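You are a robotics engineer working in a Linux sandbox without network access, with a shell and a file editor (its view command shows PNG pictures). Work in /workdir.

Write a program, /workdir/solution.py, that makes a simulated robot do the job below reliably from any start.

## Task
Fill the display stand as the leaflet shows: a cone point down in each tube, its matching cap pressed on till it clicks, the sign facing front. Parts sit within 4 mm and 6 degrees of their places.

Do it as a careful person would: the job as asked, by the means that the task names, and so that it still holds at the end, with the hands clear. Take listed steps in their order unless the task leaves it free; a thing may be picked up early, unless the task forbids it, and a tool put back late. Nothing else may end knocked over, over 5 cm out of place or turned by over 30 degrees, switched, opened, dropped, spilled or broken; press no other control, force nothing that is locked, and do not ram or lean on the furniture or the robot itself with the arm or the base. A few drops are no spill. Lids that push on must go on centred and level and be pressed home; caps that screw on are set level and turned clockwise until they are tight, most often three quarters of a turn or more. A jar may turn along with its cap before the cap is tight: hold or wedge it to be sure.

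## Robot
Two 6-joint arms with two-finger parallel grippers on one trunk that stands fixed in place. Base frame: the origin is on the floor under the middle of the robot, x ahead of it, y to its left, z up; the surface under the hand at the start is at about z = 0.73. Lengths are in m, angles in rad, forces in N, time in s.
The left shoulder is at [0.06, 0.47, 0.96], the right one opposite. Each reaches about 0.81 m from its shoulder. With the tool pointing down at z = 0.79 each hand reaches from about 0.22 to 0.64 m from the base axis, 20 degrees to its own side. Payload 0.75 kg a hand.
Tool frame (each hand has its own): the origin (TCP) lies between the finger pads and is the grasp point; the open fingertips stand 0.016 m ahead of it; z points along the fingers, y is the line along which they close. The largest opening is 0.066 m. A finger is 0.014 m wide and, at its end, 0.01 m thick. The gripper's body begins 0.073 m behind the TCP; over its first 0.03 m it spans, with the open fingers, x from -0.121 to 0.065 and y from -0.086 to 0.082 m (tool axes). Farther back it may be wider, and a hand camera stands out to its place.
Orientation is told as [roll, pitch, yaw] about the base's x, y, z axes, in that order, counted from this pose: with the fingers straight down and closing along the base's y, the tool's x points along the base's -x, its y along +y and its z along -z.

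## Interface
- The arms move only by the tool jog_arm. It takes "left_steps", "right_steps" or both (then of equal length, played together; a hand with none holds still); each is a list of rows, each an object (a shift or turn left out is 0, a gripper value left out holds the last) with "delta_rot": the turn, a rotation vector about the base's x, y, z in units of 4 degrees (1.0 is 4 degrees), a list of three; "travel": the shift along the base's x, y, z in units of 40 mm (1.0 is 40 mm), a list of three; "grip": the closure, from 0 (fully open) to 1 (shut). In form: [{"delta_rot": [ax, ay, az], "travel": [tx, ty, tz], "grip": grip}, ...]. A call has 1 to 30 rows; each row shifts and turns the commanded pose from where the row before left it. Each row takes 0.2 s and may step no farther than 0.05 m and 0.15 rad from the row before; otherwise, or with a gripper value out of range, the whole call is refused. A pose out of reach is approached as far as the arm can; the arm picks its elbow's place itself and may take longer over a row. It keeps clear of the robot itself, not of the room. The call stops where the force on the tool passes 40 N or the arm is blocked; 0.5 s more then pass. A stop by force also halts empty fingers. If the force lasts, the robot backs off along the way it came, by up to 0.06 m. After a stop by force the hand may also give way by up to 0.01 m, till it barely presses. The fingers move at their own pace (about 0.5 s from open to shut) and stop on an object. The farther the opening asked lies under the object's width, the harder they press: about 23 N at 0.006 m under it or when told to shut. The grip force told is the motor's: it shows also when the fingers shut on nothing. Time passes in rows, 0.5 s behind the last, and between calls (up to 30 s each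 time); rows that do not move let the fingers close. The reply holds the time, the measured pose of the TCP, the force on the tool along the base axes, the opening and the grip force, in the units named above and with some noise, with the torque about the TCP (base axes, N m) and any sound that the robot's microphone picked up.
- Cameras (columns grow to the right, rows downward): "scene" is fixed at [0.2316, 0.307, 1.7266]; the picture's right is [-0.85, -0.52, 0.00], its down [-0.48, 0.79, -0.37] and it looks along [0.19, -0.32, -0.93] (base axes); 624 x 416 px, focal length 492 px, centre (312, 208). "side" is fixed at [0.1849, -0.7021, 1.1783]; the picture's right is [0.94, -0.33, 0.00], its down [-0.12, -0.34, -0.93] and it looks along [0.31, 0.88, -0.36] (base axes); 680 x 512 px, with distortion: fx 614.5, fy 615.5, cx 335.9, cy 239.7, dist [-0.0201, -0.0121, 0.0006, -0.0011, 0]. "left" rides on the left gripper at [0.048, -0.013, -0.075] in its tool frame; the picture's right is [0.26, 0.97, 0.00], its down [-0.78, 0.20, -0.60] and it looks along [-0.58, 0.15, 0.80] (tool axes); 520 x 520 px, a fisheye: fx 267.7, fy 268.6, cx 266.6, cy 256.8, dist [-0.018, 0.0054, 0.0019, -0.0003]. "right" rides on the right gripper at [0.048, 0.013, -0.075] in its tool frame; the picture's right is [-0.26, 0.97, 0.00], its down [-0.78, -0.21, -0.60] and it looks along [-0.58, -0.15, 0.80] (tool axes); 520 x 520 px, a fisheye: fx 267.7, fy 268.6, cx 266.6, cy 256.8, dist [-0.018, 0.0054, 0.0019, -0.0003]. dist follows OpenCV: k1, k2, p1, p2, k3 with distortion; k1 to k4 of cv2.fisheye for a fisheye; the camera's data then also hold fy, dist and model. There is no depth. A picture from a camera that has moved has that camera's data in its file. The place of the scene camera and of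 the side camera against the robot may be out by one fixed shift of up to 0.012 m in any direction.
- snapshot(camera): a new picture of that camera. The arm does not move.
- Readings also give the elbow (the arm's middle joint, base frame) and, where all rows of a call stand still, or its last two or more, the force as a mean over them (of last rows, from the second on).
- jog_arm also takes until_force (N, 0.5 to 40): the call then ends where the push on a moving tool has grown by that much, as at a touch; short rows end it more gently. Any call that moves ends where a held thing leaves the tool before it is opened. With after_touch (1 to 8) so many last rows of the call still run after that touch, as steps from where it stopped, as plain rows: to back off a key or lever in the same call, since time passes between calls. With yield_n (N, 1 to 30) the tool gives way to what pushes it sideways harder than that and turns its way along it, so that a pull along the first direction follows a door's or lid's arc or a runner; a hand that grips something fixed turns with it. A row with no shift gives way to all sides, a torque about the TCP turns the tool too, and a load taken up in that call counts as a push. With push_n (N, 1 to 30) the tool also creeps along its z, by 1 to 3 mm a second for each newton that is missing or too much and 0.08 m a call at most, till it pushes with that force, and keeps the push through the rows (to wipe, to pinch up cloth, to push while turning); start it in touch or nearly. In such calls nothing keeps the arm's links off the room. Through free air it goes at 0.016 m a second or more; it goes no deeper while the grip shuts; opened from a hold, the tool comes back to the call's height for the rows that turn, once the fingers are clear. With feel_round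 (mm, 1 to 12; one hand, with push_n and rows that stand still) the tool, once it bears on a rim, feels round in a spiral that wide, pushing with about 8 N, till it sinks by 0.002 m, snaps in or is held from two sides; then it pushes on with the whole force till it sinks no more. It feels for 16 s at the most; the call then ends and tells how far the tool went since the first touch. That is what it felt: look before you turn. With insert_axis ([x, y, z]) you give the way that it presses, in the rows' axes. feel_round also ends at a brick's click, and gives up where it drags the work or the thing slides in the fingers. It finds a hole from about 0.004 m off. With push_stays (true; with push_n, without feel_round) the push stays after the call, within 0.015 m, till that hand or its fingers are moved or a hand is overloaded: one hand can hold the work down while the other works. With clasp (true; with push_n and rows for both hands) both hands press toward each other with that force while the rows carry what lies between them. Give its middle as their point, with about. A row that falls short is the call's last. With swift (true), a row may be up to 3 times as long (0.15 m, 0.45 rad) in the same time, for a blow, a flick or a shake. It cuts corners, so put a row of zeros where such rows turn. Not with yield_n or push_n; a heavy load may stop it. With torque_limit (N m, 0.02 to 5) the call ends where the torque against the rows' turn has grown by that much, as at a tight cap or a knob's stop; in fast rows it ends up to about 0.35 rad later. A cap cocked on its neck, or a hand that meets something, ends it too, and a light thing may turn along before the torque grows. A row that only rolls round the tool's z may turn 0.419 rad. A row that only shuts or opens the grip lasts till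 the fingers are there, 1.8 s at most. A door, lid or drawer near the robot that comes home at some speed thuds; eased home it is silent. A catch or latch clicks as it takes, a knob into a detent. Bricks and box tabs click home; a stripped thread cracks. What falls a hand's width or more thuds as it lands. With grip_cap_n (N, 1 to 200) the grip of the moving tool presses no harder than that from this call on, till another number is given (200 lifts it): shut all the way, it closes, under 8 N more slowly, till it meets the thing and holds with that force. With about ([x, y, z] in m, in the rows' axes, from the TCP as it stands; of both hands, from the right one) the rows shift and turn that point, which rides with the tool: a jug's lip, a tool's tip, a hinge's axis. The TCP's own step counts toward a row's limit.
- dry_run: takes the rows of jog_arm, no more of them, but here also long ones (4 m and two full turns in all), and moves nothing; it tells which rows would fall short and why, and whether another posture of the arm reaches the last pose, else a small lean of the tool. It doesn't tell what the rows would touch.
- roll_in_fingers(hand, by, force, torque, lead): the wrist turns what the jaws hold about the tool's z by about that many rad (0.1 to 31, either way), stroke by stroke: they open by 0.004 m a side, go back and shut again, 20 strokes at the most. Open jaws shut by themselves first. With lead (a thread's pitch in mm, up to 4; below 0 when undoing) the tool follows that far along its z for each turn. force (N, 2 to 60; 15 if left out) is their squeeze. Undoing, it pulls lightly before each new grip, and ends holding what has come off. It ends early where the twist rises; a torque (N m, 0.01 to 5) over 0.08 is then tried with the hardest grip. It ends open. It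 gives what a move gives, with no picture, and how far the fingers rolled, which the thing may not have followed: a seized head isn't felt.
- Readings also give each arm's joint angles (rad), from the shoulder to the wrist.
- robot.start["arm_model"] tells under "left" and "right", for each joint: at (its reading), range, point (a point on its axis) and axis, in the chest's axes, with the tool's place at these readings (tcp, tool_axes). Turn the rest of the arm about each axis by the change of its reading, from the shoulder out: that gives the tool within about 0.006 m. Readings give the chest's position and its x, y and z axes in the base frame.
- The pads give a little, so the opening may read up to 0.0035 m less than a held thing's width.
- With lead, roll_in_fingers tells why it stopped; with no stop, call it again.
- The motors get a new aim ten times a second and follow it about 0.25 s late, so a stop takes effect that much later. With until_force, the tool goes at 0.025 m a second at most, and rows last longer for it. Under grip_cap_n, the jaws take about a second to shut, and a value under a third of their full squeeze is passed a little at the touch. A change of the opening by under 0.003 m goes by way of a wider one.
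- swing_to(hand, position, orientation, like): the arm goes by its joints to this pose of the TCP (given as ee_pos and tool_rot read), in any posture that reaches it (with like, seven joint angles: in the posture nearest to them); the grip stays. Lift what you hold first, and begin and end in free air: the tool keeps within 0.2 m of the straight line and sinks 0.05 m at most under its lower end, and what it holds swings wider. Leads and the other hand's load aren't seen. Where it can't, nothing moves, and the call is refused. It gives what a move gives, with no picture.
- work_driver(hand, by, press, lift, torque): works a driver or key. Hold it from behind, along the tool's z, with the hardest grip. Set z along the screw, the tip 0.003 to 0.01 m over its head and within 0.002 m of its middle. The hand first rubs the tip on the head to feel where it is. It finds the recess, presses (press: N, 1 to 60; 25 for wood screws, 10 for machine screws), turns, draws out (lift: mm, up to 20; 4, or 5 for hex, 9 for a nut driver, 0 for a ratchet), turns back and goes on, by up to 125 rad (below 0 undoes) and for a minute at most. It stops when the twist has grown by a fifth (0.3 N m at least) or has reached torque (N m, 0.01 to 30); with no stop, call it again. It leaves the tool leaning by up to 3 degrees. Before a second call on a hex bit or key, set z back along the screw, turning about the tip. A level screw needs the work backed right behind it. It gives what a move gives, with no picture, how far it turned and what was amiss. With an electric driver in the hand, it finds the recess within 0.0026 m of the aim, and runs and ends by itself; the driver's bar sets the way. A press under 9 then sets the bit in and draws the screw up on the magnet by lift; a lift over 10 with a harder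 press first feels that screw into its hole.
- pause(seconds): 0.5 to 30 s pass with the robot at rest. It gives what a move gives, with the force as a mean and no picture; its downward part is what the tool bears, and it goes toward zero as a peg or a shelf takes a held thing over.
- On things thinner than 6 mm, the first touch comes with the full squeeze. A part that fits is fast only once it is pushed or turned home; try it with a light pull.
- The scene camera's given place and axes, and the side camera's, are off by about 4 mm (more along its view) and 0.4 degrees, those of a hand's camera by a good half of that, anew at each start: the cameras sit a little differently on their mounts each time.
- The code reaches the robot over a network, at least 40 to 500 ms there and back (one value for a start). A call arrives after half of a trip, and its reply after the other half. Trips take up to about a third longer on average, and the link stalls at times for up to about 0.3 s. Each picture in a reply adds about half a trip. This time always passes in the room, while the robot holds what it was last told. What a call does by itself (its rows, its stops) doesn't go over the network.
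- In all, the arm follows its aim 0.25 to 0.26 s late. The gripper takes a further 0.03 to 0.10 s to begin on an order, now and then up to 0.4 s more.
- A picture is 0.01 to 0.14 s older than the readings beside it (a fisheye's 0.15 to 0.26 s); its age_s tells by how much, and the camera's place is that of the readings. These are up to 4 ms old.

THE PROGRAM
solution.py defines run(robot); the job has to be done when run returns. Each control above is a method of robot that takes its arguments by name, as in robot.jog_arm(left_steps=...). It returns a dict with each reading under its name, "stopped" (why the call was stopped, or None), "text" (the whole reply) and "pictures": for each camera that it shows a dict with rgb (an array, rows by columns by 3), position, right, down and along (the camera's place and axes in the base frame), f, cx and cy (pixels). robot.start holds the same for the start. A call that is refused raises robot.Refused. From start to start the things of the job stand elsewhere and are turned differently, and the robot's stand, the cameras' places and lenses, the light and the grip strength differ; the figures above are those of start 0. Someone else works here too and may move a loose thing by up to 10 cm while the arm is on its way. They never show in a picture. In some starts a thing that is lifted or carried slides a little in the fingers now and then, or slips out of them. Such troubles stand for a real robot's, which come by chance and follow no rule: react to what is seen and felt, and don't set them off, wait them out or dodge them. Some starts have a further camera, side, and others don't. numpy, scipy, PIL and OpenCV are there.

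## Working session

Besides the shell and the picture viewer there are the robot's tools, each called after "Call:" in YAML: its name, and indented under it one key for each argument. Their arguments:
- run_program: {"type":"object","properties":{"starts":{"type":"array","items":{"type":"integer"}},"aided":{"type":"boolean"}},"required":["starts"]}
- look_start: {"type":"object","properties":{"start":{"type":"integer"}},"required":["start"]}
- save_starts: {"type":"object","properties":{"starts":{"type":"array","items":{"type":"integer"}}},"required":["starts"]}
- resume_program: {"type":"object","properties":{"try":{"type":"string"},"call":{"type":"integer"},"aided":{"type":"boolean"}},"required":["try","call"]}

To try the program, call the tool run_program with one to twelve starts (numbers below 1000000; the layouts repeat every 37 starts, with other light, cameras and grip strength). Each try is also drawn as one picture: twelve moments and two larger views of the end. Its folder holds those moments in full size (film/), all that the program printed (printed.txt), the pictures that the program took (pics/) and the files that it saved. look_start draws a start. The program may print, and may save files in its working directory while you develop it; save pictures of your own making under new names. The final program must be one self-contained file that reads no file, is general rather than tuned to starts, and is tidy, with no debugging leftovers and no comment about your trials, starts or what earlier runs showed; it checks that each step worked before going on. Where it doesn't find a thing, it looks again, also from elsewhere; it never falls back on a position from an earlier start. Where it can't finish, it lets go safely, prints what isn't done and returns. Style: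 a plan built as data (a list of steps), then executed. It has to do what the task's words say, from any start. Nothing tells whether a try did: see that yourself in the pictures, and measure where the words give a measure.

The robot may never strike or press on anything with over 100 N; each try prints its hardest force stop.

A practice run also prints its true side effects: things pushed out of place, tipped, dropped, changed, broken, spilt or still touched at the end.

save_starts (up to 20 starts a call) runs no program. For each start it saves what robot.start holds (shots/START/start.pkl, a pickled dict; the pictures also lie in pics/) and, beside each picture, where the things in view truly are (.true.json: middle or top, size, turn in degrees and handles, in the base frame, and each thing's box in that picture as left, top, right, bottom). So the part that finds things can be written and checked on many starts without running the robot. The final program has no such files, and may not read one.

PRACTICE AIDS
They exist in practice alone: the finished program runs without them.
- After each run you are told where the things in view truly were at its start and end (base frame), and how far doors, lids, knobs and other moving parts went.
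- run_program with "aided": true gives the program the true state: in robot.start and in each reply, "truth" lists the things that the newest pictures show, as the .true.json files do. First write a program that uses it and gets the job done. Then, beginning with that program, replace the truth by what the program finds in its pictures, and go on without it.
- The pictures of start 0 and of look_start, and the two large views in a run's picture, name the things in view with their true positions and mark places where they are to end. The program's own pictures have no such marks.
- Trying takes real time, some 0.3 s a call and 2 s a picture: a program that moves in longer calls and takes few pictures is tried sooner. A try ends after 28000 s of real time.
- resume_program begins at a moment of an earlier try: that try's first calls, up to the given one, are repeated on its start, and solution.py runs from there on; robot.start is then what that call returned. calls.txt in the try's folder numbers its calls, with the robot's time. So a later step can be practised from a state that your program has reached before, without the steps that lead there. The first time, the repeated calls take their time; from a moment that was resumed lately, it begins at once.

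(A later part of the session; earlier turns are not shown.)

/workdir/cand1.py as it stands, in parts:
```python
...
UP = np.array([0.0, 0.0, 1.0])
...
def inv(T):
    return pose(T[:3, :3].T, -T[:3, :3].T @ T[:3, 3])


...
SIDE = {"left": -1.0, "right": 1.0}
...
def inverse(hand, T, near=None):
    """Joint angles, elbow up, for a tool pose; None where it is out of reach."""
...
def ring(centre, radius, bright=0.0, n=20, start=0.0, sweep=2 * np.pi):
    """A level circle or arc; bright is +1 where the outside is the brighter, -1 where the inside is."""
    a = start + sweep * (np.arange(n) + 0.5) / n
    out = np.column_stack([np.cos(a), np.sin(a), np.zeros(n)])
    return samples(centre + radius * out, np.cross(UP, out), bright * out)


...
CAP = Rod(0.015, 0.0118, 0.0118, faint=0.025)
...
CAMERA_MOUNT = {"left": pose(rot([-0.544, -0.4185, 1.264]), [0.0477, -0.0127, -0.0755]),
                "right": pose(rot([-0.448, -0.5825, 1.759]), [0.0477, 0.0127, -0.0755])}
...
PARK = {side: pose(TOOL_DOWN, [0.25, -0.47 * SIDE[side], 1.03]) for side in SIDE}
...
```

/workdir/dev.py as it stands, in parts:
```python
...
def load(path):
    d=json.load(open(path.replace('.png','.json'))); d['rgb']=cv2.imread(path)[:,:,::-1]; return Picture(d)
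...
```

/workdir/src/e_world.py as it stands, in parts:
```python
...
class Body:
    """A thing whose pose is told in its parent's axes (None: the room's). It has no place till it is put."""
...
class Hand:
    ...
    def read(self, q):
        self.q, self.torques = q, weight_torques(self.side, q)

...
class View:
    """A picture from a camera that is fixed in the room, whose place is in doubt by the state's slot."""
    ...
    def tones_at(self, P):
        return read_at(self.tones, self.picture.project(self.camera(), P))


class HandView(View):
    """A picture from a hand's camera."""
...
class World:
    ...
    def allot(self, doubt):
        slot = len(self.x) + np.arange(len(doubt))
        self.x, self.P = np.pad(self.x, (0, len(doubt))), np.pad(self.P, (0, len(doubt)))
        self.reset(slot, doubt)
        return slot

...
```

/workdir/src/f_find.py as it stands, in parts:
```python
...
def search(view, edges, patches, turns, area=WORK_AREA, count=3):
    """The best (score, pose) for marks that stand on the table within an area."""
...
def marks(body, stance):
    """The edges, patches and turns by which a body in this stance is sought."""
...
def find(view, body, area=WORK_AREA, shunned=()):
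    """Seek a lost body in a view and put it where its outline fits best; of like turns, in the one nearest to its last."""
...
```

Call:
run_program:
  starts: [229,266,303,222,223,224,225,226,227,228,230,233]

```text
start 229: the program ran to its end; ended at 871 s after 416 calls; force stops 0; side effects: none; picture: runs/029_start229/film.png
truly, at the start (base frame, m): display stand middle [0.362, 0.084, 0.758], turned -80.0 degrees; clear tube middle [0.432, 0.334, 0.795], turned -82.0 degrees; brown cone middle [0.366, -0.127, 0.792], turned -93.0 degrees; clear tube middle [0.438, 0.289, 0.795], turned -82.0 degrees; white cone middle [0.276, -0.121, 0.792], turned -93.0 degrees; clear tube middle [0.445, 0.243, 0.795], turned -82.0 degrees; pink cone middle [0.321, -0.124, 0.792], turned -93.0 degrees; clear tube middle [0.477, 0.341, 0.795], turned -82.0 degrees; brown cone middle [0.364, -0.165, 0.792], turned -93.0 degrees; clear tube middle [0.484, 0.295, 0.795], turned -82.0 degrees; white cone middle [0.274, -0.159, 0.792], turned -93.0 degrees; clear tube middle [0.49, 0.25, 0.795], turned -82.0 degrees; pink cone middle [0.319, -0.162, 0.792], turned -93.0 degrees; sign middle [0.372, -0.294, 0.757], turned -113.0 degrees; brown cap middle [0.202, 0.17, 0.738], turned -70.0 degrees; white cap middle [0.343, 0.37, 0.738], turned -105.0 degrees
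truly, at the end (base frame, m): display stand middle [0.362, 0.084, 0.758], turned -80.0 degrees; clear tube middle [0.358, 0.036, 0.797], turned -105.0 degrees; brown cone middle [0.389, 0.135, 0.816], turned -53.0 degrees; clear tube middle [0.35, 0.082, 0.797], turned -104.0 degrees; white cone middle [0.35, 0.084, 0.796], turned -56.0 degrees; clear tube middle [0.342, 0.128, 0.797], turned -101.0 degrees; pink cone middle [0.356, 0.036, 0.797], turned -106.0 degrees; clear tube middle [0.405, 0.045, 0.816], turned -103.0 degrees; brown cone middle [0.34, 0.126, 0.797], turned -140.0 degrees; clear tube middle [0.398, 0.091, 0.816], turned -90.0 degrees; white cone middle [0.398, 0.093, 0.817], turned -100.0 degrees; clear tube middle [0.389, 0.135, 0.816], turned -104.0 degrees; pink cone middle [0.403, 0.045, 0.817], turned -134.0 degrees; sign middle [0.314, 0.075, 0.757], turned -80.0 degrees; brown cap middle [0.389, 0.135, 0.873], turned 91.0 degrees; white cap middle [0.35, 0.082, 0.853], turned -113.0 degrees
press a white cap on tube 5: the arm fell short
press a white cap on tube 5: the arm fell short
done

start 266: the program ran to its end; ended at 988 s after 454 calls; force stops 0; side effects: none; picture: runs/029_start266/film.png
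truly, at the start (base frame, m): display stand middle [0.362, 0.084, 0.758], turned -80.0 degrees; clear tube middle [0.432, 0.334, 0.795], turned -82.0 degrees; brown cone middle [0.366, -0.127, 0.792], turned -93.0 degrees; clear tube middle [0.438, 0.289, 0.795], turned -82.0 degrees; white cone middle [0.276, -0.121, 0.792], turned -93.0 degrees; clear tube middle [0.445, 0.243, 0.795], turned -82.0 degrees; pink cone middle [0.321, -0.124, 0.792], turned -93.0 degrees; clear tube middle [0.477, 0.341, 0.795], turned -82.0 degrees; brown cone middle [0.364, -0.165, 0.792], turned -93.0 degrees; clear tube middle [0.484, 0.295, 0.795], turned -82.0 degrees; white cone middle [0.274, -0.159, 0.792], turned -93.0 degrees; clear tube middle [0.49, 0.25, 0.795], turned -82.0 degrees; pink cone middle [0.319, -0.162, 0.792], turned -93.0 degrees; sign middle [0.372, -0.294, 0.757], turned -113.0 degrees; brown cap middle [0.202, 0.17, 0.738], turned -70.0 degrees; white cap middle [0.342, 0.37, 0.738], turned -105.0 degrees
truly, at the end (base frame, m): display stand middle [0.362, 0.084, 0.758], turned -80.0 degrees; clear tube middle [0.359, 0.036, 0.797], turned -103.0 degrees; brown cone middle [0.39, 0.136, 0.817], turned -55.0 degrees; clear tube middle [0.35, 0.081, 0.797], turned -103.0 degrees; white cone middle [0.349, 0.08, 0.797], turned -42.0 degrees; clear tube middle [0.342, 0.127, 0.797], turned -102.0 degrees; pink cone middle [0.357, 0.037, 0.796], turned -103.0 degrees; clear tube middle [0.406, 0.045, 0.816], turned -101.0 degrees; clear tube middle [0.398, 0.09, 0.817], turned -91.0 degrees; white cone middle [0.399, 0.092, 0.817], turned -40.0 degrees; clear tube middle [0.389, 0.136, 0.817], turned -106.0 degrees; pink cone middle [0.405, 0.047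, 0.817], turned -40.0 degrees; sign middle [0.372, -0.294, 0.757], turned -113.0 degrees; brown cap middle [0.202, 0.17, 0.738], turned -70.0 degrees; white cap middle [0.35, 0.081, 0.853], turned -112.0 degrees; pink cap middle [0.406, 0.045, 0.873], turned -133.0 degrees
put a white cone in tube 5: the cone has missed its tube
press a white cap on tube 5: not found: white cap
press a white cap on tube 5: not found: white cap
press a white cap on tube 5: not found: white cap
press a white cap on tube 5: not found: white cap
press a white cap on tube 5: not found: white cap
not done: press a white cap on tube 5; press a brown cap on tube 4; tell the sign's front; stand the sign in its slot

start 303: the program ran to its end; ended at 901 s after 414 calls; force stops 0; side effects: none; picture: runs/029_start303/film.png
truly, at the start (base frame, m): display stand middle [0.362, 0.084, 0.758], turned -80.0 degrees; clear tube middle [0.432, 0.334, 0.795], turned -82.0 degrees; brown cone middle [0.366, -0.127, 0.792], turned -93.0 degrees; clear tube middle [0.438, 0.289, 0.795], turned -82.0 degrees; white cone middle [0.276, -0.121, 0.792], turned -93.0 degrees; clear tube middle [0.445, 0.243, 0.795], turned -82.0 degrees; pink cone middle [0.321, -0.124, 0.792], turned -93.0 degrees; clear tube middle [0.477, 0.341, 0.795], turned -82.0 degrees; brown cone middle [0.364, -0.165, 0.792], turned -93.0 degrees; clear tube middle [0.484, 0.295, 0.795], turned -82.0 degrees; white cone middle [0.274, -0.159, 0.792], turned -93.0 degrees; clear tube middle [0.49, 0.25, 0.795], turned -82.0 degrees; pink cone middle [0.319, -0.162, 0.792], turned -93.0 degrees; sign middle [0.372, -0.294, 0.757], turned -113.0 degrees; brown cap middle [0.202, 0.17, 0.738],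 turned -70.0 degrees; white cap middle [0.342, 0.37, 0.738], turned -105.0 degrees
truly, at the end (base frame, m): display stand middle [0.362, 0.084, 0.758], turned -80.0 degrees; clear tube middle [0.359, 0.036, 0.797], turned -104.0 degrees; brown cone middle [0.342, 0.128, 0.796], turned -138.0 degrees; clear tube middle [0.35, 0.082, 0.797], turned -104.0 degrees; white cone middle [0.349, 0.083, 0.797], turned -43.0 degrees; clear tube middle [0.342, 0.127, 0.797], turned -103.0 degrees; pink cone middle [0.357, 0.036, 0.796], turned -103.0 degrees; clear tube middle [0.405, 0.045, 0.816], turned -103.0 degrees; brown cone middle [0.388, 0.135, 0.816], turned -164.0 degrees; clear tube middle [0.398, 0.091, 0.817], turned -92.0 degrees; white cone middle [0.399, 0.092, 0.817], turned -103.0 degrees; clear tube middle [0.389, 0.135, 0.817], turned -105.0 degrees; pink cone middle [0.404, 0.043, 0.817], turned -42.0 degrees; sign middle [0.372, -0.294, 0.757], turned -113.0 degrees; brown cap middle [0.202, 0.17, 0.738], turned -70.0 degrees; white cap middle [0.35, 0.082, 0.853], turned -112.0 degrees
press a brown cap on tube 1: the brown cap is not where it was
press a white cap on tube 5: not found: white cap
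press a white cap on tube 5: not found: white cap
press a white cap on tube 5: not found: white cap
press a white cap on tube 5: not found: white cap
press a white cap on tube 5: not found: white cap
not done: press a white cap on tube 5; press a brown cap on tube 4; tell the sign's front; stand the sign in its slot

start 222: the program ran to its end; ended at 968 s after 385 calls; force stops 0; side effects: none; picture: runs/029_start222/film.png
truly, at the start (base frame, m): display stand middle [0.431, 0.054, 0.758], turned -172.0 degrees; clear tube middle [0.58, 0.376, 0.795], turned -113.0 degrees; brown cone middle [0.45, -0.069, 0.792], turned -61.0 degrees; clear tube middle [0.562, 0.334, 0.795], turned -113.0 degrees; white cone middle [0.371, -0.112, 0.792], turned -61.0 degrees; clear tube middle [0.545, 0.291, 0.795], turned -113.0 degrees; pink cone middle [0.411, -0.09, 0.792], turned -61.0 degrees; clear tube middle [0.622, 0.358, 0.795], turned -113.0 degrees; brown cone middle [0.468, -0.102, 0.792], turned -61.0 degrees; clear tube middle [0.605, 0.316, 0.795], turned -113.0 degrees; white cone middle [0.389, -0.145, 0.792], turned -61.0 degrees; clear tube middle [0.587, 0.273, 0.795], turned -113.0 degrees; pink cone middle [0.429, -0.124, 0.792], turned -61.0 degrees; sign middle [0.624, -0.186, 0.757], turned -123.0 degrees; brown cap middle [0.483, 0.157, 0.738], turned 143.0 degrees; white cap middle [0.47, 0.37, 0.738], turned -109.0 degrees
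truly, at the end (base frame, m): display stand middle [0.431, 0.054, 0.758], turned -172.0 degrees; clear tube middle [0.384, 0.06, 0.797], turned -159.0 degrees; brown cone middle [0.483, 0.025, 0.816], turned -89.0 degrees; clear tube middle [0.43, 0.066, 0.797], turned -172.0 degrees; white cone middle [0.428, 0.067, 0.797], turned -19.0 degrees; clear tube middle [0.476, 0.073, 0.797], turned -172.0 degrees; pink cone middle [0.385, 0.06, 0.796], turned 9.0 degrees; clear tube middle [0.392, 0.012, 0.816], turned -159.0 degrees; brown cone middle [0.475, 0.073, 0.796], turned -100.0 degrees; clear tube middle [0.437, 0.019, 0.816], turned 175.0 degrees; white cone middle [0.436, 0.019, 0.816], turned -16.0 degrees; clear tube middle [0.482, 0.025, 0.816], turned -160.0 degrees; pink cone middle [0.391, 0.011, 0.816], turned -51.0 degrees; sign middle [0.424, 0.102, 0.757], turned -172.0 degrees; brown cap middle [0.476, 0.073, 0.853], turned 152.0 degrees; white cap middle [0.43, 0.066, 0.853], turned -138.0 degrees
done

start 223: the program ran to its end; ended at 746 s after 365 calls; force stops 0; side effects: none; picture: runs/029_start223/film.png
truly, at the start (base frame, m): display stand middle [0.381, 0.033, 0.758], turned 172.0 degrees; clear tube middle [0.438, 0.315, 0.795], turned -81.0 degrees; brown cone middle [0.577, -0.128, 0.792], turned -97.0 degrees; clear tube middle [0.445, 0.269, 0.795], turned -81.0 degrees; white cone middle [0.488, -0.116, 0.792], turned -97.0 degrees; clear tube middle [0.452, 0.224, 0.795], turned -81.0 degrees; pink cone middle [0.532, -0.122, 0.792], turned -97.0 degrees; clear tube middle [0.484, 0.321, 0.795], turned -81.0 degrees; brown cone middle [0.572, -0.166, 0.792], turned -97.0 degrees; clear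 tube middle [0.491, 0.276, 0.795], turned -81.0 degrees; white cone middle [0.483, -0.154, 0.792], turned -97.0 degrees; clear tube middle [0.497, 0.23, 0.795], turned -81.0 degrees; pink cone middle [0.527, -0.16, 0.792], turned -97.0 degrees; sign middle [0.504, -0.279, 0.757], turned -114.0 degrees; brown cap middle [0.307, 0.135, 0.738], turned -66.0 degrees; white cap middle [0.264, 0.235, 0.738], turned -90.0 degrees
truly, at the end (base frame, m): display stand middle [0.381, 0.032, 0.758], turned 172.0 degrees; clear tube middle [0.428, 0.038, 0.797], turned -91.0 degrees; brown cone middle [0.419, -0.009, 0.817], turned -72.0 degrees; clear tube middle [0.383, 0.044, 0.797], turned -104.0 degrees; white cone middle [0.383, 0.045, 0.796], turned -104.0 degrees; clear tube middle [0.337, 0.051, 0.797], turned -104.0 degrees; pink cone middle [0.329, 0.004, 0.816], turned -49.0 degrees; clear tube middle [0.376, -0.003, 0.816], turned -105.0 degrees; brown cone middle [0.427, 0.037, 0.796], turned -117.0 degrees; clear tube middle [0.33, 0.004, 0.816], turned -116.0 degrees; white cone middle [0.375, -0.004, 0.816], turned -80.0 degrees; clear tube middle [0.421, -0.009, 0.816], turned -72.0 degrees; pink cone middle [0.336, 0.05, 0.797], turned -69.0 degrees; sign middle [0.387, 0.08, 0.757], turned 172.0 degrees; brown cap middle [0.428, 0.038, 0.853], turned -94.0 degrees; white cap middle [0.383, 0.044, 0.853], turned -110.0 degrees
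done

start 224: the program ran to its end; ended at 999 s after 393 calls; force stops 0; side effects: none; picture: runs/029_start224/film.png
truly, at the start (base frame, m): display stand middle [0.544, 0.002, 0.758], turned -89.0 degrees; clear tube middle [0.552, 0.284, 0.795], turned -86.0 degrees; brown cone middle [0.618, -0.122, 0.792], turned -88.0 degrees; clear tube middle [0.555, 0.239, 0.795], turned -86.0 degrees; white cone middle [0.528, -0.126, 0.792], turned -88.0 degrees; clear tube middle [0.559, 0.193, 0.795], turned -86.0 degrees; pink cone middle [0.573, -0.124, 0.792], turned -88.0 degrees; clear tube middle [0.598, 0.288, 0.795], turned -86.0 degrees; brown cone middle [0.62, -0.16, 0.792], turned -88.0 degrees; clear tube middle [0.601, 0.242, 0.795], turned -86.0 degrees; white cone middle [0.53, -0.164, 0.792], turned -88.0 degrees; clear tube middle [0.605, 0.196, 0.795], turned -86.0 degrees; pink cone middle [0.575, -0.162, 0.792], turned -88.0 degrees; sign middle [0.435, -0.271, 0.757], turned -60.0 degrees; brown cap middle [0.377, 0.056, 0.738], turned -24.0 degrees; white cap middle [0.486, 0.317, 0.738], turned -67.0 degrees
truly, at the end (base frame, m): display stand middle [0.544, 0.002, 0.758], turned -89.0 degrees; clear tube middle [0.531, 0.048, 0.797], turned -81.0 degrees; brown cone middle [0.578, 0.05, 0.817], turned -140.0 degrees; clear tube middle [0.581, -0.043, 0.816], turned -162.0 degrees; white cone middle [0.578, 0.003, 0.817], turned -15.0 degrees; clear tube middle [0.533, -0.045, 0.797], turned -161.0 degrees; pink cone middle [0.579, -0.043, 0.817], turned -67.0 degrees; clear tube middle [0.58, 0.049, 0.816], turned -148.0 degrees; brown cone middle [0.531, 0.046, 0.797], turned -115.0 degrees; clear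 tube middle [0.58, 0.003, 0.816], turned -161.0 degrees; white cone middle [0.53, 0.002, 0.797], turned -107.0 degrees; clear tube middle [0.532, 0.002, 0.797], turned -137.0 degrees; pink cone middle [0.535, -0.044, 0.797], turned -101.0 degrees; sign middle [0.496, 0.001, 0.757], turned -89.0 degrees; brown cap middle [0.531, 0.048, 0.853], turned -41.0 degrees; white cap middle [0.532, 0.002, 0.853], turned -156.0 degrees
done

start 225: the program ran to its end; ended at 704 s after 358 calls; force stops 0; side effects: none; picture: runs/029_start225/film.png
truly, at the start (base frame, m): display stand middle [0.343, 0.14, 0.758], turned -57.0 degrees; clear tube middle [0.518, 0.301, 0.795], turned -92.0 degrees; brown cone middle [0.384, -0.03, 0.792], turned -73.0 degrees; clear tube middle [0.517, 0.255, 0.795], turned -92.0 degrees; white cone middle [0.298, -0.055, 0.792], turned -73.0 degrees; clear tube middle [0.515, 0.209, 0.795], turned -92.0 degrees; pink cone middle [0.341, -0.042, 0.792], turned -73.0 degrees; clear tube middle [0.564, 0.3, 0.795], turned -92.0 degrees; brown cone middle [0.395, -0.066, 0.792], turned -73.0 degrees; clear tube middle [0.563, 0.254, 0.795], turned -92.0 degrees; white cone middle [0.309, -0.092, 0.792], turned -73.0 degrees; clear tube middle [0.561, 0.208, 0.795], turned -92.0 degrees; pink cone middle [0.352, -0.079, 0.792], turned -73.0 degrees; sign middle [0.509, -0.208, 0.757], turned -55.0 degrees; brown cap middle [0.312, 0.274, 0.738], turned -90.0 degrees; white cap middle [0.368, 0.402, 0.738], turned -114.0 degrees
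truly, at the end (base frame, m): display stand middle [0.343, 0.14, 0.758], turned -57.0 degrees; clear tube middle [0.359, 0.095, 0.797], turned -92.0 degrees; brown cone middle [0.306, 0.172, 0.796], turned -73.0 degrees; clear tube middle [0.334, 0.134, 0.797], turned -92.0 degrees; white cone middle [0.333, 0.134, 0.796], turned -57.0 degrees; clear tube middle [0.307, 0.172, 0.797], turned -105.0 degrees; pink cone middle [0.357, 0.095, 0.796], turned -65.0 degrees; clear tube middle [0.399, 0.121, 0.816], turned -93.0 degrees; brown cone middle [0.349, 0.199, 0.816], turned -12.0 degrees; clear tube middle [0.373, 0.16, 0.816], turned -92.0 degrees; white cone middle [0.374, 0.159, 0.816], turned -38.0 degrees; clear tube middle [0.347, 0.199, 0.816], turned -107.0 degrees; pink cone middle [0.398, 0.122, 0.816], turned -46.0 degrees; sign middle [0.302, 0.115, 0.757], turned -57.0 degrees; brown cap middle [0.347, 0.199, 0.873], turned -3.0 degrees; white cap middle [0.334, 0.134, 0.853], turned -110.0 degrees
press a pink cap on tube 6: the pink cap is not where it was
done

start 226: the program ran to its end; ended at 700 s after 358 calls; force stops 0; side effects: none; picture: runs/029_start226/film.png
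truly, at the start (base frame, m): display stand middle [0.418, -0.018, 0.758], turned -71.0 degrees; clear tube middle [0.535, 0.223, 0.795], turned -101.0 degrees; brown cone middle [0.54, -0.17, 0.792], turned -89.0 degrees; clear tube middle [0.527, 0.178, 0.795], turned -101.0 degrees; white cone middle [0.45, -0.173, 0.792], turned -89.0 degrees; clear tube middle [0.518, 0.132, 0.795], turned -101.0 degrees; pink cone middle [0.495, -0.171, 0.792], turned -89.0 degrees; clear tube middle [0.581, 0.214, 0.795], turned -101.0 degrees; brown cone middle [0.541, -0.208, 0.792], turned -89.0 degrees; clear tube middle [0.572, 0.169, 0.795], turned -101.0 degrees; white cone middle [0.451, -0.211, 0.792], turned -89.0 degrees; clear tube middle [0.563, 0.124, 0.795], turned -101.0 degrees; pink cone middle [0.496, -0.209, 0.792], turned -89.0 degrees; sign middle [0.356, -0.216, 0.757], turned -116.0 degrees; brown cap middle [0.446, 0.113, 0.738], turned -70.0 degrees; white cap middle [0.45, 0.287, 0.738], turned -97.0 degrees
truly, at the end (base frame, m): display stand middle [0.418, -0.018, 0.758], turned -71.0 degrees; clear tube middle [0.421, -0.065, 0.797], turned -96.0 degrees; brown cone middle [0.436, 0.037, 0.816], turned -69.0 degrees; clear tube middle [0.406, -0.022, 0.797], turned -108.0 degrees; white cone middle [0.451, -0.006, 0.816], turned -47.0 degrees; clear tube middle [0.392, 0.022, 0.797], turned -118.0 degrees; pink cone middle [0.466, -0.05, 0.816], turned -54.0 degrees; clear tube middle [0.467, -0.049, 0.816], turned -94.0 degrees; brown cone middle [0.391, 0.023, 0.797], turned -86.0 degrees; clear tube middle [0.452, -0.005, 0.816], turned -108.0 degrees; white cone middle [0.404, -0.024, 0.797], turned -77.0 degrees; clear tube middle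 [0.437, 0.037, 0.816], turned -119.0 degrees; pink cone middle [0.424, -0.064, 0.797], turned -107.0 degrees; sign middle [0.372, -0.033, 0.757], turned -71.0 degrees; brown cap middle [0.437, 0.037, 0.873], turned -81.0 degrees; white cap middle [0.406, -0.022, 0.853], turned -61.0 degrees
done

start 227: the program ran to its end; ended at 906 s after 366 calls; force stops 0; side effects: none; picture: runs/029_start227/film.png
truly, at the start (base frame, m): display stand middle [0.399, 0.091, 0.758], turned -171.0 degrees; clear tube middle [0.485, 0.353, 0.795], turned -94.0 degrees; brown cone middle [0.522, -0.081, 0.792], turned -67.0 degrees; clear tube middle [0.482, 0.307, 0.795], turned -94.0 degrees; white cone middle [0.439, -0.116, 0.792], turned -67.0 degrees; clear tube middle [0.479, 0.261, 0.795], turned -94.0 degrees; pink cone middle [0.48, -0.098, 0.792], turned -67.0 degrees; clear tube middle [0.531, 0.35, 0.795], turned -94.0 degrees; brown cone middle [0.536, -0.116, 0.792], turned -67.0 degrees; clear tube middle [0.528, 0.304, 0.795], turned -94.0 degrees; white cone middle [0.454, -0.151, 0.792], turned -67.0 degrees; clear tube middle [0.525, 0.258, 0.795], turned -94.0 degrees; pink cone middle [0.495, -0.133, 0.792], turned -67.0 degrees; sign middle [0.405, -0.307, 0.757], turned -110.0 degrees; brown cap middle [0.229, 0.168, 0.738], turned -93.0 degrees; white cap middle [0.426, 0.196, 0.738], turned 126.0 degrees
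truly, at the end (base frame, m): display stand middle [0.399, 0.092, 0.758], turned -171.0 degrees; clear tube middle [0.443, 0.11, 0.797], turned -87.0 degrees; brown cone middle [0.449, 0.063, 0.816], turned -28.0 degrees; clear tube middle [0.398, 0.103, 0.797], turned -87.0 degrees; white cone middle [0.397, 0.105, 0.796], turned 8.0 degrees; clear tube middle [0.352, 0.097, 0.797], turned -124.0 degrees; pink cone middle [0.351, 0.098, 0.796], turned 9.0 degrees; clear tube middle [0.45, 0.063, 0.816], turned -99.0 degrees; brown cone middle [0.441, 0.111, 0.797], turned -114.0 degrees; clear tube middle [0.404, 0.056, 0.816], turned -100.0 degrees; white cone middle [0.404, 0.056, 0.816], turned -16.0 degrees; clear tube middle [0.359, 0.049, 0.816], turned -124.0 degrees; pink cone middle [0.359, 0.05, 0.816], turned -40.0 degrees; sign middle [0.392, 0.14, 0.757], turned -172.0 degrees; brown cap middle [0.45, 0.063, 0.873], turned 0.0 degrees; white cap middle [0.404, 0.056, 0.873], turned 38.0 degrees
done

start 228: the program ran to its end; ended at 726 s after 365 calls; force stops 0; side effects: none; picture: runs/029_start228/film.png
truly, at the start (base frame, m): display stand middle [0.427, 0.131, 0.758], turned -87.0 degrees; clear tube middle [0.56, 0.333, 0.795], turned -77.0 degrees; brown cone middle [0.487, -0.032, 0.792], turned -98.0 degrees; clear tube middle [0.571, 0.289, 0.795], turned -77.0 degrees; white cone middle [0.397, -0.02, 0.792], turned -98.0 degrees; clear tube middle [0.581, 0.244, 0.795], turned -77.0 degrees; pink cone middle [0.442, -0.026, 0.792], turned -98.0 degrees; clear tube middle [0.605, 0.344, 0.795], turned -77.0 degrees; brown cone middle [0.481, -0.07, 0.792], turned -98.0 degrees; clear tube middle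 [0.615, 0.299, 0.795], turned -77.0 degrees; white cone middle [0.392, -0.057, 0.792], turned -98.0 degrees; clear tube middle [0.626, 0.254, 0.795], turned -77.0 degrees; pink cone middle [0.437, -0.064, 0.792], turned -98.0 degrees; sign middle [0.584, -0.182, 0.757], turned -128.0 degrees; brown cap middle [0.395, 0.256, 0.738], turned -118.0 degrees; white cap middle [0.379, 0.325, 0.738], turned -91.0 degrees
truly, at the end (base frame, m): display stand middle [0.427, 0.131, 0.758], turned -87.0 degrees; clear tube middle [0.418, 0.084, 0.797], turned -86.0 degrees; brown cone middle [0.414, 0.177, 0.797], turned -73.0 degrees; clear tube middle [0.416, 0.13, 0.797], turned -87.0 degrees; white cone middle [0.416, 0.131, 0.796], turned -75.0 degrees; clear tube middle [0.412, 0.177, 0.797], turned -99.0 degrees; pink cone middle [0.419, 0.083, 0.797], turned -75.0 degrees; clear tube middle [0.466, 0.087, 0.816], turned -86.0 degrees; brown cone middle [0.461, 0.179, 0.816], turned 44.0 degrees; clear tube middle [0.463, 0.133, 0.816], turned -87.0 degrees; white cone middle [0.464, 0.133, 0.816], turned -74.0 degrees; clear tube middle [0.46, 0.18, 0.816], turned -75.0 degrees; pink cone middle [0.465, 0.086, 0.817], turned -75.0 degrees; sign middle [0.378, 0.13, 0.757], turned -87.0 degrees; brown cap middle [0.412, 0.177, 0.853], turned -144.0 degrees; white cap middle [0.463, 0.133, 0.873], turned -103.0 degrees
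done

start 230: the program ran to its end; ended at 745 s after 367 calls; force stops 0; side effects: none; picture: runs/029_start230/film.png
truly, at the start (base frame, m): display stand middle [0.416, -0.028, 0.758], turned -20.0 degrees; clear tube middle [0.515, 0.286, 0.795], turned -112.0 degrees; brown cone middle [0.403, -0.165, 0.792], turned -87.0 degrees; clear tube middle [0.497, 0.244, 0.795], turned -112.0 degrees; white cone middle [0.313, -0.171, 0.792], turned -87.0 degrees; clear tube middle [0.48, 0.201, 0.795], turned -112.0 degrees; pink cone middle [0.358, -0.168, 0.792], turned -87.0 degrees; clear tube middle [0.557, 0.268, 0.795], turned -112.0 degrees; brown cone middle [0.405, -0.203, 0.792], turned -87.0 degrees; clear tube middle [0.54, 0.226, 0.795], turned -112.0 degrees; white cone middle [0.316, -0.209, 0.792], turned -87.0 degrees; clear tube middle [0.522, 0.183, 0.795], turned -112.0 degrees; pink cone middle [0.36, -0.206, 0.792], turned -87.0 degrees; sign middle [0.437, -0.308, 0.757], turned -97.0 degrees; brown cap middle [0.326, 0.106, 0.738], turned -97.0 degrees; white cap middle [0.377, 0.282, 0.738], turned -104.0 degrees
truly, at the end (base frame, m): display stand middle [0.416, -0.028, 0.758], turned -20.0 degrees; clear tube middle [0.456, -0.055, 0.797], turned -103.0 degrees; brown cone middle [0.385, 0.022, 0.816], turned -69.0 degrees; clear tube middle [0.369, -0.024, 0.797], turned -104.0 degrees; white cone middle [0.413, -0.039, 0.797], turned -91.0 degrees; clear tube middle [0.385, 0.022, 0.816], turned -128.0 degrees; pink cone middle [0.47, -0.009, 0.817], turned -45.0 degrees; clear tube middle [0.412, -0.04, 0.797], turned -116.0 degrees; brown cone middle [0.368, -0.024, 0.796], turned -77.0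 degrees; clear tube middle [0.472, -0.01, 0.816], turned -116.0 degrees; white cone middle [0.427, 0.006, 0.817], turned -32.0 degrees; clear tube middle [0.428, 0.006, 0.816], turned -129.0 degrees; pink cone middle [0.454, -0.055, 0.797], turned -95.0 degrees; sign middle [0.401, -0.074, 0.757], turned -20.0 degrees; brown cap middle [0.385, 0.022, 0.873], turned -130.0 degrees; white cap middle [0.412, -0.04, 0.853], turned -77.0 degrees
done

start 233: the program ran to its end; ended at 957 s after 396 calls; force stops 0; side effects: none; picture: runs/029_start233/film.png
truly, at the start (base frame, m): display stand middle [0.345, 0.0, 0.758], turned -89.0 degrees; clear tube middle [0.463, 0.281, 0.795], turned -101.0 degrees; brown cone middle [0.489, -0.143, 0.792], turned -100.0 degrees; clear tube middle [0.454, 0.236, 0.795], turned -101.0 degrees; white cone middle [0.401, -0.127, 0.792], turned -100.0 degrees; clear tube middle [0.446, 0.191, 0.795], turned -101.0 degrees; pink cone middle [0.445, -0.135, 0.792], turned -100.0 degrees; clear tube middle [0.508, 0.273, 0.795], turned -101.0 degrees; brown cone middle [0.482, -0.18, 0.792], turned -100.0 degrees; clear tube middle [0.499, 0.227, 0.795], turned -101.0 degrees; white cone middle [0.394, -0.164, 0.792], turned -100.0 degrees; clear tube middle [0.491, 0.182, 0.795], turned -101.0 degrees; pink cone middle [0.438, -0.172, 0.792], turned -100.0 degrees; sign middle [0.259, -0.211, 0.757], turned -58.0 degrees; brown cap middle [0.211, 0.083, 0.738], turned 59.0 degrees; white cap middle [0.257, 0.154, 0.738], turned -53.0 degrees
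truly, at the end (base frame, m): display stand middle [0.345, 0.0, 0.758], turned -90.0 degrees; clear tube middle [0.333, -0.045, 0.797], turned -113.0 degrees; brown cone middle [0.379, 0.046, 0.817], turned -65.0 degrees; clear tube middle [0.333, 0.0, 0.797], turned -113.0 degrees; white cone middle [0.38, 0.0, 0.816], turned -90.0 degrees; clear tube middle [0.332, 0.046, 0.797], turned -114.0 degrees; pink cone middle [0.381, -0.044, 0.817], turned -89.0 degrees; clear tube middle [0.382, -0.045, 0.816], turned -101.0 degrees; brown cone middle [0.331, 0.045, 0.796], turned -65.0 degrees; clear tube middle [0.381, 0.001, 0.816], turned -102.0 degrees; white cone middle [0.332, 0.002, 0.797], turned -82.0 degrees; clear tube middle [0.381, 0.047, 0.816], turned -125.0 degrees; pink cone middle [0.331, -0.046, 0.797], turned -86.0 degrees; sign middle [0.296, 0.0, 0.757], turned -90.0 degrees; brown cap middle [0.381, 0.047, 0.873], turned -175.0 degrees; white cap middle [0.333, 0.0, 0.853], turned -71.0 degrees
done
```

View /workdir/runs/029_start266/film.png

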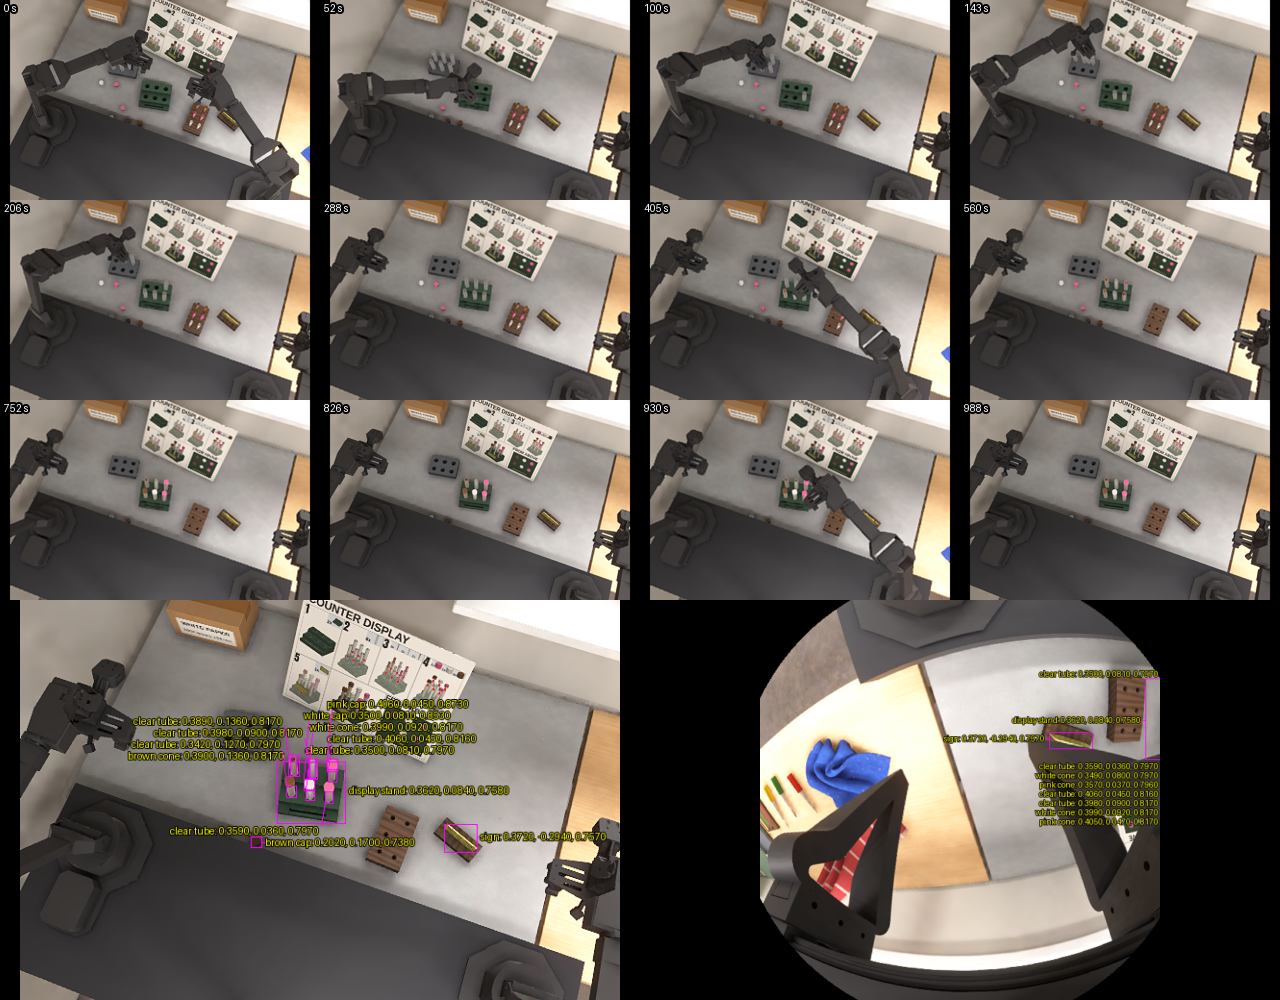

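```bash
cd /workdir; cat m1.txt m2.txt; ls runs/029_start266/pics/*.png | xargs -n1 basename | tail -60 | tr '\n' ' '; echo; ls runs/029_start303/pics/*.png | xargs -n1 basename | tail -60 | tr '\n' ' '; cat mont.py
```

```text
0 of 20 fail
349_left.png 351_left.png 359_left.png 361_left.png 367_left.png 370_left.png 372_left.png 379_left.png 382_left.png 388_left.png 390_scene.png 391_side.png 393_left.png 396_right.png 399_left.png 401_left.png 403_left.png 407_right.png 409_right.png 411_right.png 413_scene.png 414_side.png 416_left.png 419_right.png 422_left.png 424_left.png 426_left.png 430_right.png 432_right.png 434_right.png 436_scene.png 437_side.png 439_left.png 442_right.png 445_left.png 447_left.png 449_left.png 452_right.png 455_right.png 457_right.png 459_scene.png 460_side.png 462_left.png 465_right.png 468_left.png 470_left.png 472_left.png 475_right.png 477_right.png 480_right.png 482_scene.png 483_side.png 485_left.png 488_right.png 491_left.png 493_left.png 495_left.png 498_right.png 500_right.png 502_right.png 
308_left.png 310_left.png 318_left.png 320_left.png 326_left.png 329_left.png 331_left.png 337_left.png 339_left.png 345_left.png 347_scene.png 348_side.png 350_left.png 353_right.png 356_left.png 358_left.png 360_left.png 364_right.png 366_right.png 368_right.png 370_scene.png 371_side.png 373_left.png 376_right.png 379_left.png 381_left.png 383_left.png 387_right.png 389_right.png 391_right.png 393_scene.png 394_side.png 396_left.png 399_right.png 402_left.png 404_left.png 406_left.png 410_right.png 412_right.png 414_right.png 416_scene.png 417_side.png 419_left.png 422_right.png 425_left.png 427_left.png 429_left.png 432_right.png 435_right.png 437_right.png 439_scene.png 440_side.png 442_left.png 445_right.png 448_left.png 450_left.png 452_left.png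 455_right.png 457_right.png 460_right.png import cv2,numpy as np,sys
def mont(ims,out,cols=3,scale=1.0):
    ims=[cv2.imread(i) if isinstance(i,str) else i for i in ims]
    if scale!=1: ims=[cv2.resize(i,None,fx=scale,fy=scale,interpolation=cv2.INTER_CUBIC if scale>1 else cv2.INTER_AREA) for i in ims]
    h=max(i.shape[0] for i in ims); w=max(i.shape[1] for i in ims)
    rows=(len(ims)+cols-1)//cols
    M=np.zeros((rows*h,cols*w,3),np.uint8)
    for k,i in enumerate(ims): M[k//cols*h:k//cols*h+i.shape[0],k%cols*w:k%cols*w+i.shape[1]]=i
    cv2.imwrite(out,M)
if __name__=='__main__':
    mont(sys.argv[3:],'/workdir/v/m.png',int(sys.argv[1]),float(sys.argv[2]))
```

```bash
cd /workdir; P=runs/029_start266/pics; Q=runs/029_start303/pics; python mont.py 3 0.8 $P/390_scene.png $P/399_left.png $P/401_left.png $Q/347_scene.png $Q/356_left.png $Q/358_left.png
```

```text
(no output)
```

View /workdir/v/m.png

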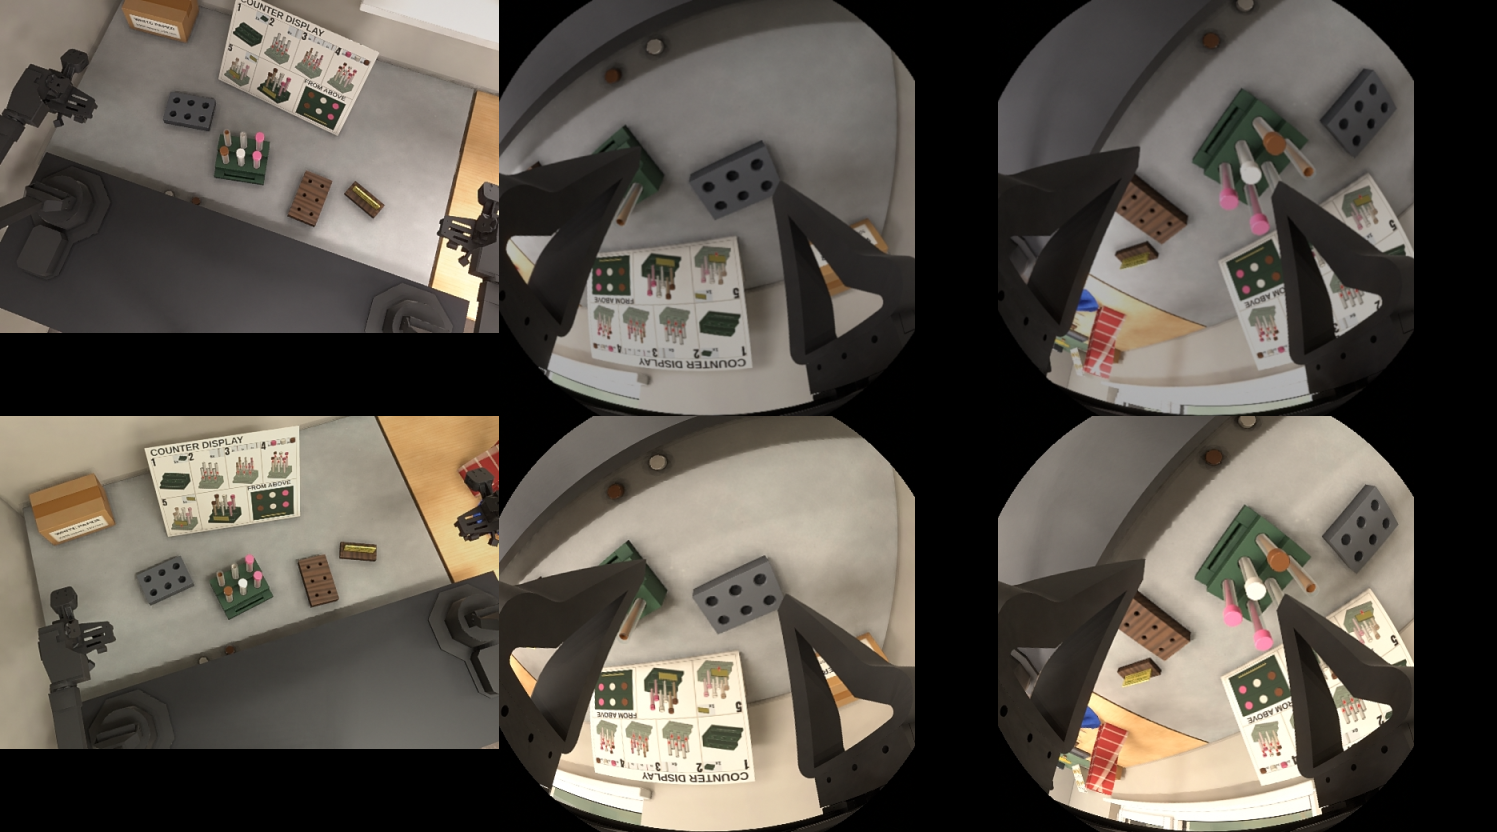

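```bash
cd /workdir; export OMP_NUM_THREADS=1 OPENBLAS_NUM_THREADS=1; cat dev.py | head -40; grep -n "class Picture" -A22 src/a_geom.py; cat runs/029_start266/pics/399_left.json | head -c 900; grep -ln "find(" t[5-8]*.py
```

```text
import sys; sys.path.insert(0,'/workdir/src'); sys.path.insert(0,'/workdir')
from b_kin import *
import json,pickle,glob,os,time
from mont import mont
np.set_printoptions(precision=4,suppress=True,linewidth=170)
def load(path):
    d=json.load(open(path.replace('.png','.json'))); d['rgb']=cv2.imread(path)[:,:,::-1]; return Picture(d)
def readpose(r,h): return pose(Rotation.from_euler('xyz',r[h+'_tool_rot']).as_matrix()@TOOL_DOWN,r[h+'_ee_pos'])
class Raw:
    def __init__(s,robot):
        s.robot=robot; s.cmd={h:readpose(robot.start,h) for h in SIDE}; s.log=[]; s.last=robot.start
    def go(s,h,T,grip=None,step=0.04,turn=0.12,extra=0,tag='',**kw):
        g=gap(s.cmd[h],T); n=int(max(1,np.ceil(np.linalg.norm(g[:3])/step),np.ceil(np.linalg.norm(g[3:])/turn)))
        row={'travel':list(g[:3]/n/0.04),'delta_rot':list(np.degrees(g[3:])/4/n)}
        if grip is not None: row['grip']=grip
        rows=[row]*n+[{}]*extra
        while rows:
            r=s.robot.jog_arm(**{h+'_steps':rows[:30]},**kw); rows=rows[30:]
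        s.cmd[h]=T; s.last=r
        if r['stopped']: print('STOP',tag,r['stopped'])
        s.log.append(dict(kind='go',hand=h,cmd=T,r=r,tag=tag)); return r
    def pause(s,h,t,tag=''):
        r=s.robot.pause(seconds=t); s.last=r; s.log.append(dict(kind='pause',hand=h,cmd=s.cmd[h],r=r,tag=tag)); return r
    def snap(s,c,tag=''):
        r=s.robot.snapshot(camera=c); s.log.append(dict(kind='snap',cam=c,pic=r['pictures'][c],r=s.last,truth=r.get('truth'),tag=tag)); return r
    def save(s): pickle.dump((s.robot.start,s.log),open('log.pkl','wb'))
def draw(pic,outline=None,hits=None,scale=3,box=None,gam=.7,pts=None):
    im=(255*(pic.rgb[:,:,::-1]/255.)**gam).astype(np.uint8)
    px=pic.pixels(outline[:,0]) if outline is not None else pts
    if box is None:
        lo=np.maximum(px.min(0)-15,0).astype(int); hi=(px.max(0)+15).astype(int); box=(*lo,*hi)
    im=im[box[1]:box[3],box[0]:box[2]]
    if scale>20: scale=scale/max(im.shape[:2])
    im=cv2.resize(im,None,fx=scale,fy=scale,interpolation=cv2.INTER_CUBIC)
    for k,p in enumerate(px):
        c=(0,255,255) if hits is None or k>=len(hits) else ((0,255,0) if hits[k] else (0,0,255))
        cv2.circle(im,tuple(int(round(v*16)) for v in (p-box[:2]+.5)*scale-.5),16,c,-1,cv2.LINE_AA,4)
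    return im
93:class Picture:
94-    """A picture with its lens; T is the camera's pose as the robot tells it."""
95-
96-    def __init__(self, data):
97-        self.rgb = np.ascontiguousarray(data["rgb"])
98-        self.height, self.width = self.rgb.shape[:2]
99-        self.focal = np.array([data["f"], data.get("fy", data["f"])], float)
100-        self.centre = np.array([data["cx"], data["cy"]], float) - 0.5
101-        self.fisheye = data.get("model") == "fisheye"
102-        self.dist = np.array(data.get("dist", np.zeros(5)), float)
103-        axes = np.column_stack([data["right"], data["down"], data["along"]])
104-        self.T = pose(nearest_rotation(axes), data["position"])
105-
106-    def _fisheye_radius(self, angle):
107-        s, k = angle * angle, self.dist
108-        return angle * (1 + s * (k[0] + s * (k[1] + s * (k[2] + s * k[3]))))
109-
110-    def _distort(self, xy):
111-        k1, k2, p1, p2, k3 = self.dist
112-        x, y = xy[..., 0], xy[..., 1]
113-        s = np.minimum(x * x + y * y, 1.5)
114-        g = 1 + s * (k1 + s * (k2 + s * k3))
115-        return np.stack([x * g + 2 * p1 * x * y + p2 * (s + 2 * x * x),
{"position": [0.2591, 0.3114, 1.0821], "right": [0.3404, 0.9399, -0.0271], "down": [0.7414, -0.2505, 0.6226], "along": [0.5784, -0.232, -0.7821], "f": 267.7, "cx": 266.6, "cy": 256.8, "fy": 268.6, "dist": [-0.018, 0.0054, 0.0019, -0.0003], "model": "fisheye", "age_s": 0.185}t56.py
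t77.py
t80.py
t81.py
```

```bash
cd /workdir; export OMP_NUM_THREADS=1 OPENBLAS_NUM_THREADS=1; cat > t89.py <<'E'
from t85 import *
from dev import load
def view_for(path,W=None):
    W=W or World(); pic=load(path); side=path.split('_')[-1][:-4]
    for s in SIDE: W.hands[s].read(inverse(s,PARK[s]))
    if side in SIDE:
        h=W.hands[side]; h.read(inverse(side,pic.T@inv(CAMERA_MOUNT[side]))); return W,HandView(h,pic)
    return W,View(W,pic,W.allot([0.008]*3+[0.005]*3))
if __name__=='__main__':
  builtins.trace=lambda kind,**k: print('     ',k['name'],'score %.2f share %.2f n %d'%(k['score'],k['share'],k['n']),k['T'][:2,3].round(3)) if kind=='find' else None
  for p in ['266/pics/390_scene','266/pics/393_left','266/pics/399_left','266/pics/401_left','303/pics/347_scene','303/pics/356_left']:
    for col in ('white','brown'):
        W,v=view_for('runs/029_start'+p+'.png'); b=Body(W,col,CAP,col); print(p,col); find(v,b,np.array([(0.16,0.1),(0.26,0.3)]))
        S=search(v,*marks(b,np.eye(4)),np.array([(0.16,0.1),(0.26,0.3)]))
        if S:
            c=S[0][1][:3,3]+0.015*UP
            print('   tones cap',np.median(v.tones_at(ring(c,0.005,n=8)[:,0]),0).round(2),'round',np.median(v.tones_at(ring(c,0.024,n=16)[:,0]),0).round(2))
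E
python t89.py
```

```text
266/pics/390_scene white
      white score 0.31 share 0.63 n 40 [0.198 0.24 ]
      white score 0.21 share 0.53 n 40 [0.203 0.2  ]
      white score 0.13 share 0.24 n 40 [0.228 0.188]
   tones cap [-0.38 -0.43 -0.49] round [-0.85 -0.88 -0.93]
266/pics/390_scene brown
      brown score 0.69 share 0.88 n 40 [0.2   0.158]
      brown score 0.20 share 0.66 n 40 [0.2  0.24]
   tones cap [-0.46 -0.51 -0.57] round [-0.79 -0.81 -0.87]
266/pics/393_left white
266/pics/393_left brown
266/pics/399_left white
      white score 0.42 share 0.82 n 40 [0.2   0.233]
      white score 0.22 share 0.43 n 40 [0.185 0.138]
      white score 0.17 share 0.49 n 40 [0.188 0.18 ]
   tones cap [-0.25 -0.31 -0.4 ] round [-0.77 -0.81 -0.86]
266/pics/399_left brown
      brown score 0.78 share 0.88 n 40 [0.208 0.148]
      brown score 0.36 share 0.85 n 40 [0.198 0.233]
   tones cap [-0.27 -0.33 -0.41] round [-0.77 -0.81 -0.86]
266/pics/401_left white
      white score 0.24 share 0.87 n 23 [0.195 0.228]
      white score 0.17 share 0.40 n 40 [0.185 0.195]
      white score 0.16 share 0.45 n 40 [0.18  0.133]
   tones cap [-0.33 -0.38 -0.46] round [-0.72 -0.74 -0.8 ]
266/pics/401_left brown
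      brown score 0.80 share 0.92 n 40 [0.198 0.148]
      brown score 0.15 share 0.88 n 24 [0.195 0.223]
   tones cap [-0.86 -1.23 -1.57] round [-0.79 -0.82 -0.85]
303/pics/347_scene white
      white score 0.29 share 0.84 n 40 [0.203 0.243]
      white score 0.14 share 0.57 n 40 [0.22 0.28]
      white score 0.13 share 0.58 n 40 [0.205 0.203]
   tones cap [-0.46 -0.52 -0.61] round [-0.92 -0.96 -1.  ]
303/pics/347_scene brown
      brown score 0.69 share 0.94 n 40 [0.205 0.163]
      brown score 0.26 share 0.84 n 40 [0.205 0.243]
      brown score 0.13 share 0.58 n 40 [0.205 0.203]
   tones cap [-0.49 -0.56 -0.66] round [-0.9  -0.94 -0.99]
303/pics/356_left white
      white score 0.30 share 0.95 n 40 [0.198 0.235]
   tones cap [-0.46 -0.54 -0.64] round [-1.01 -1.06 -1.14]
303/pics/356_left brown
      brown score 0.72 share 0.79 n 40 [0.208 0.15 ]
      brown score 0.48 share 0.95 n 40 [0.198 0.235]
      brown score 0.15 share 0.45 n 40 [0.218 0.118]
   tones cap [-0.46 -0.53 -0.64] round [-1.01 -1.06 -1.14]
```

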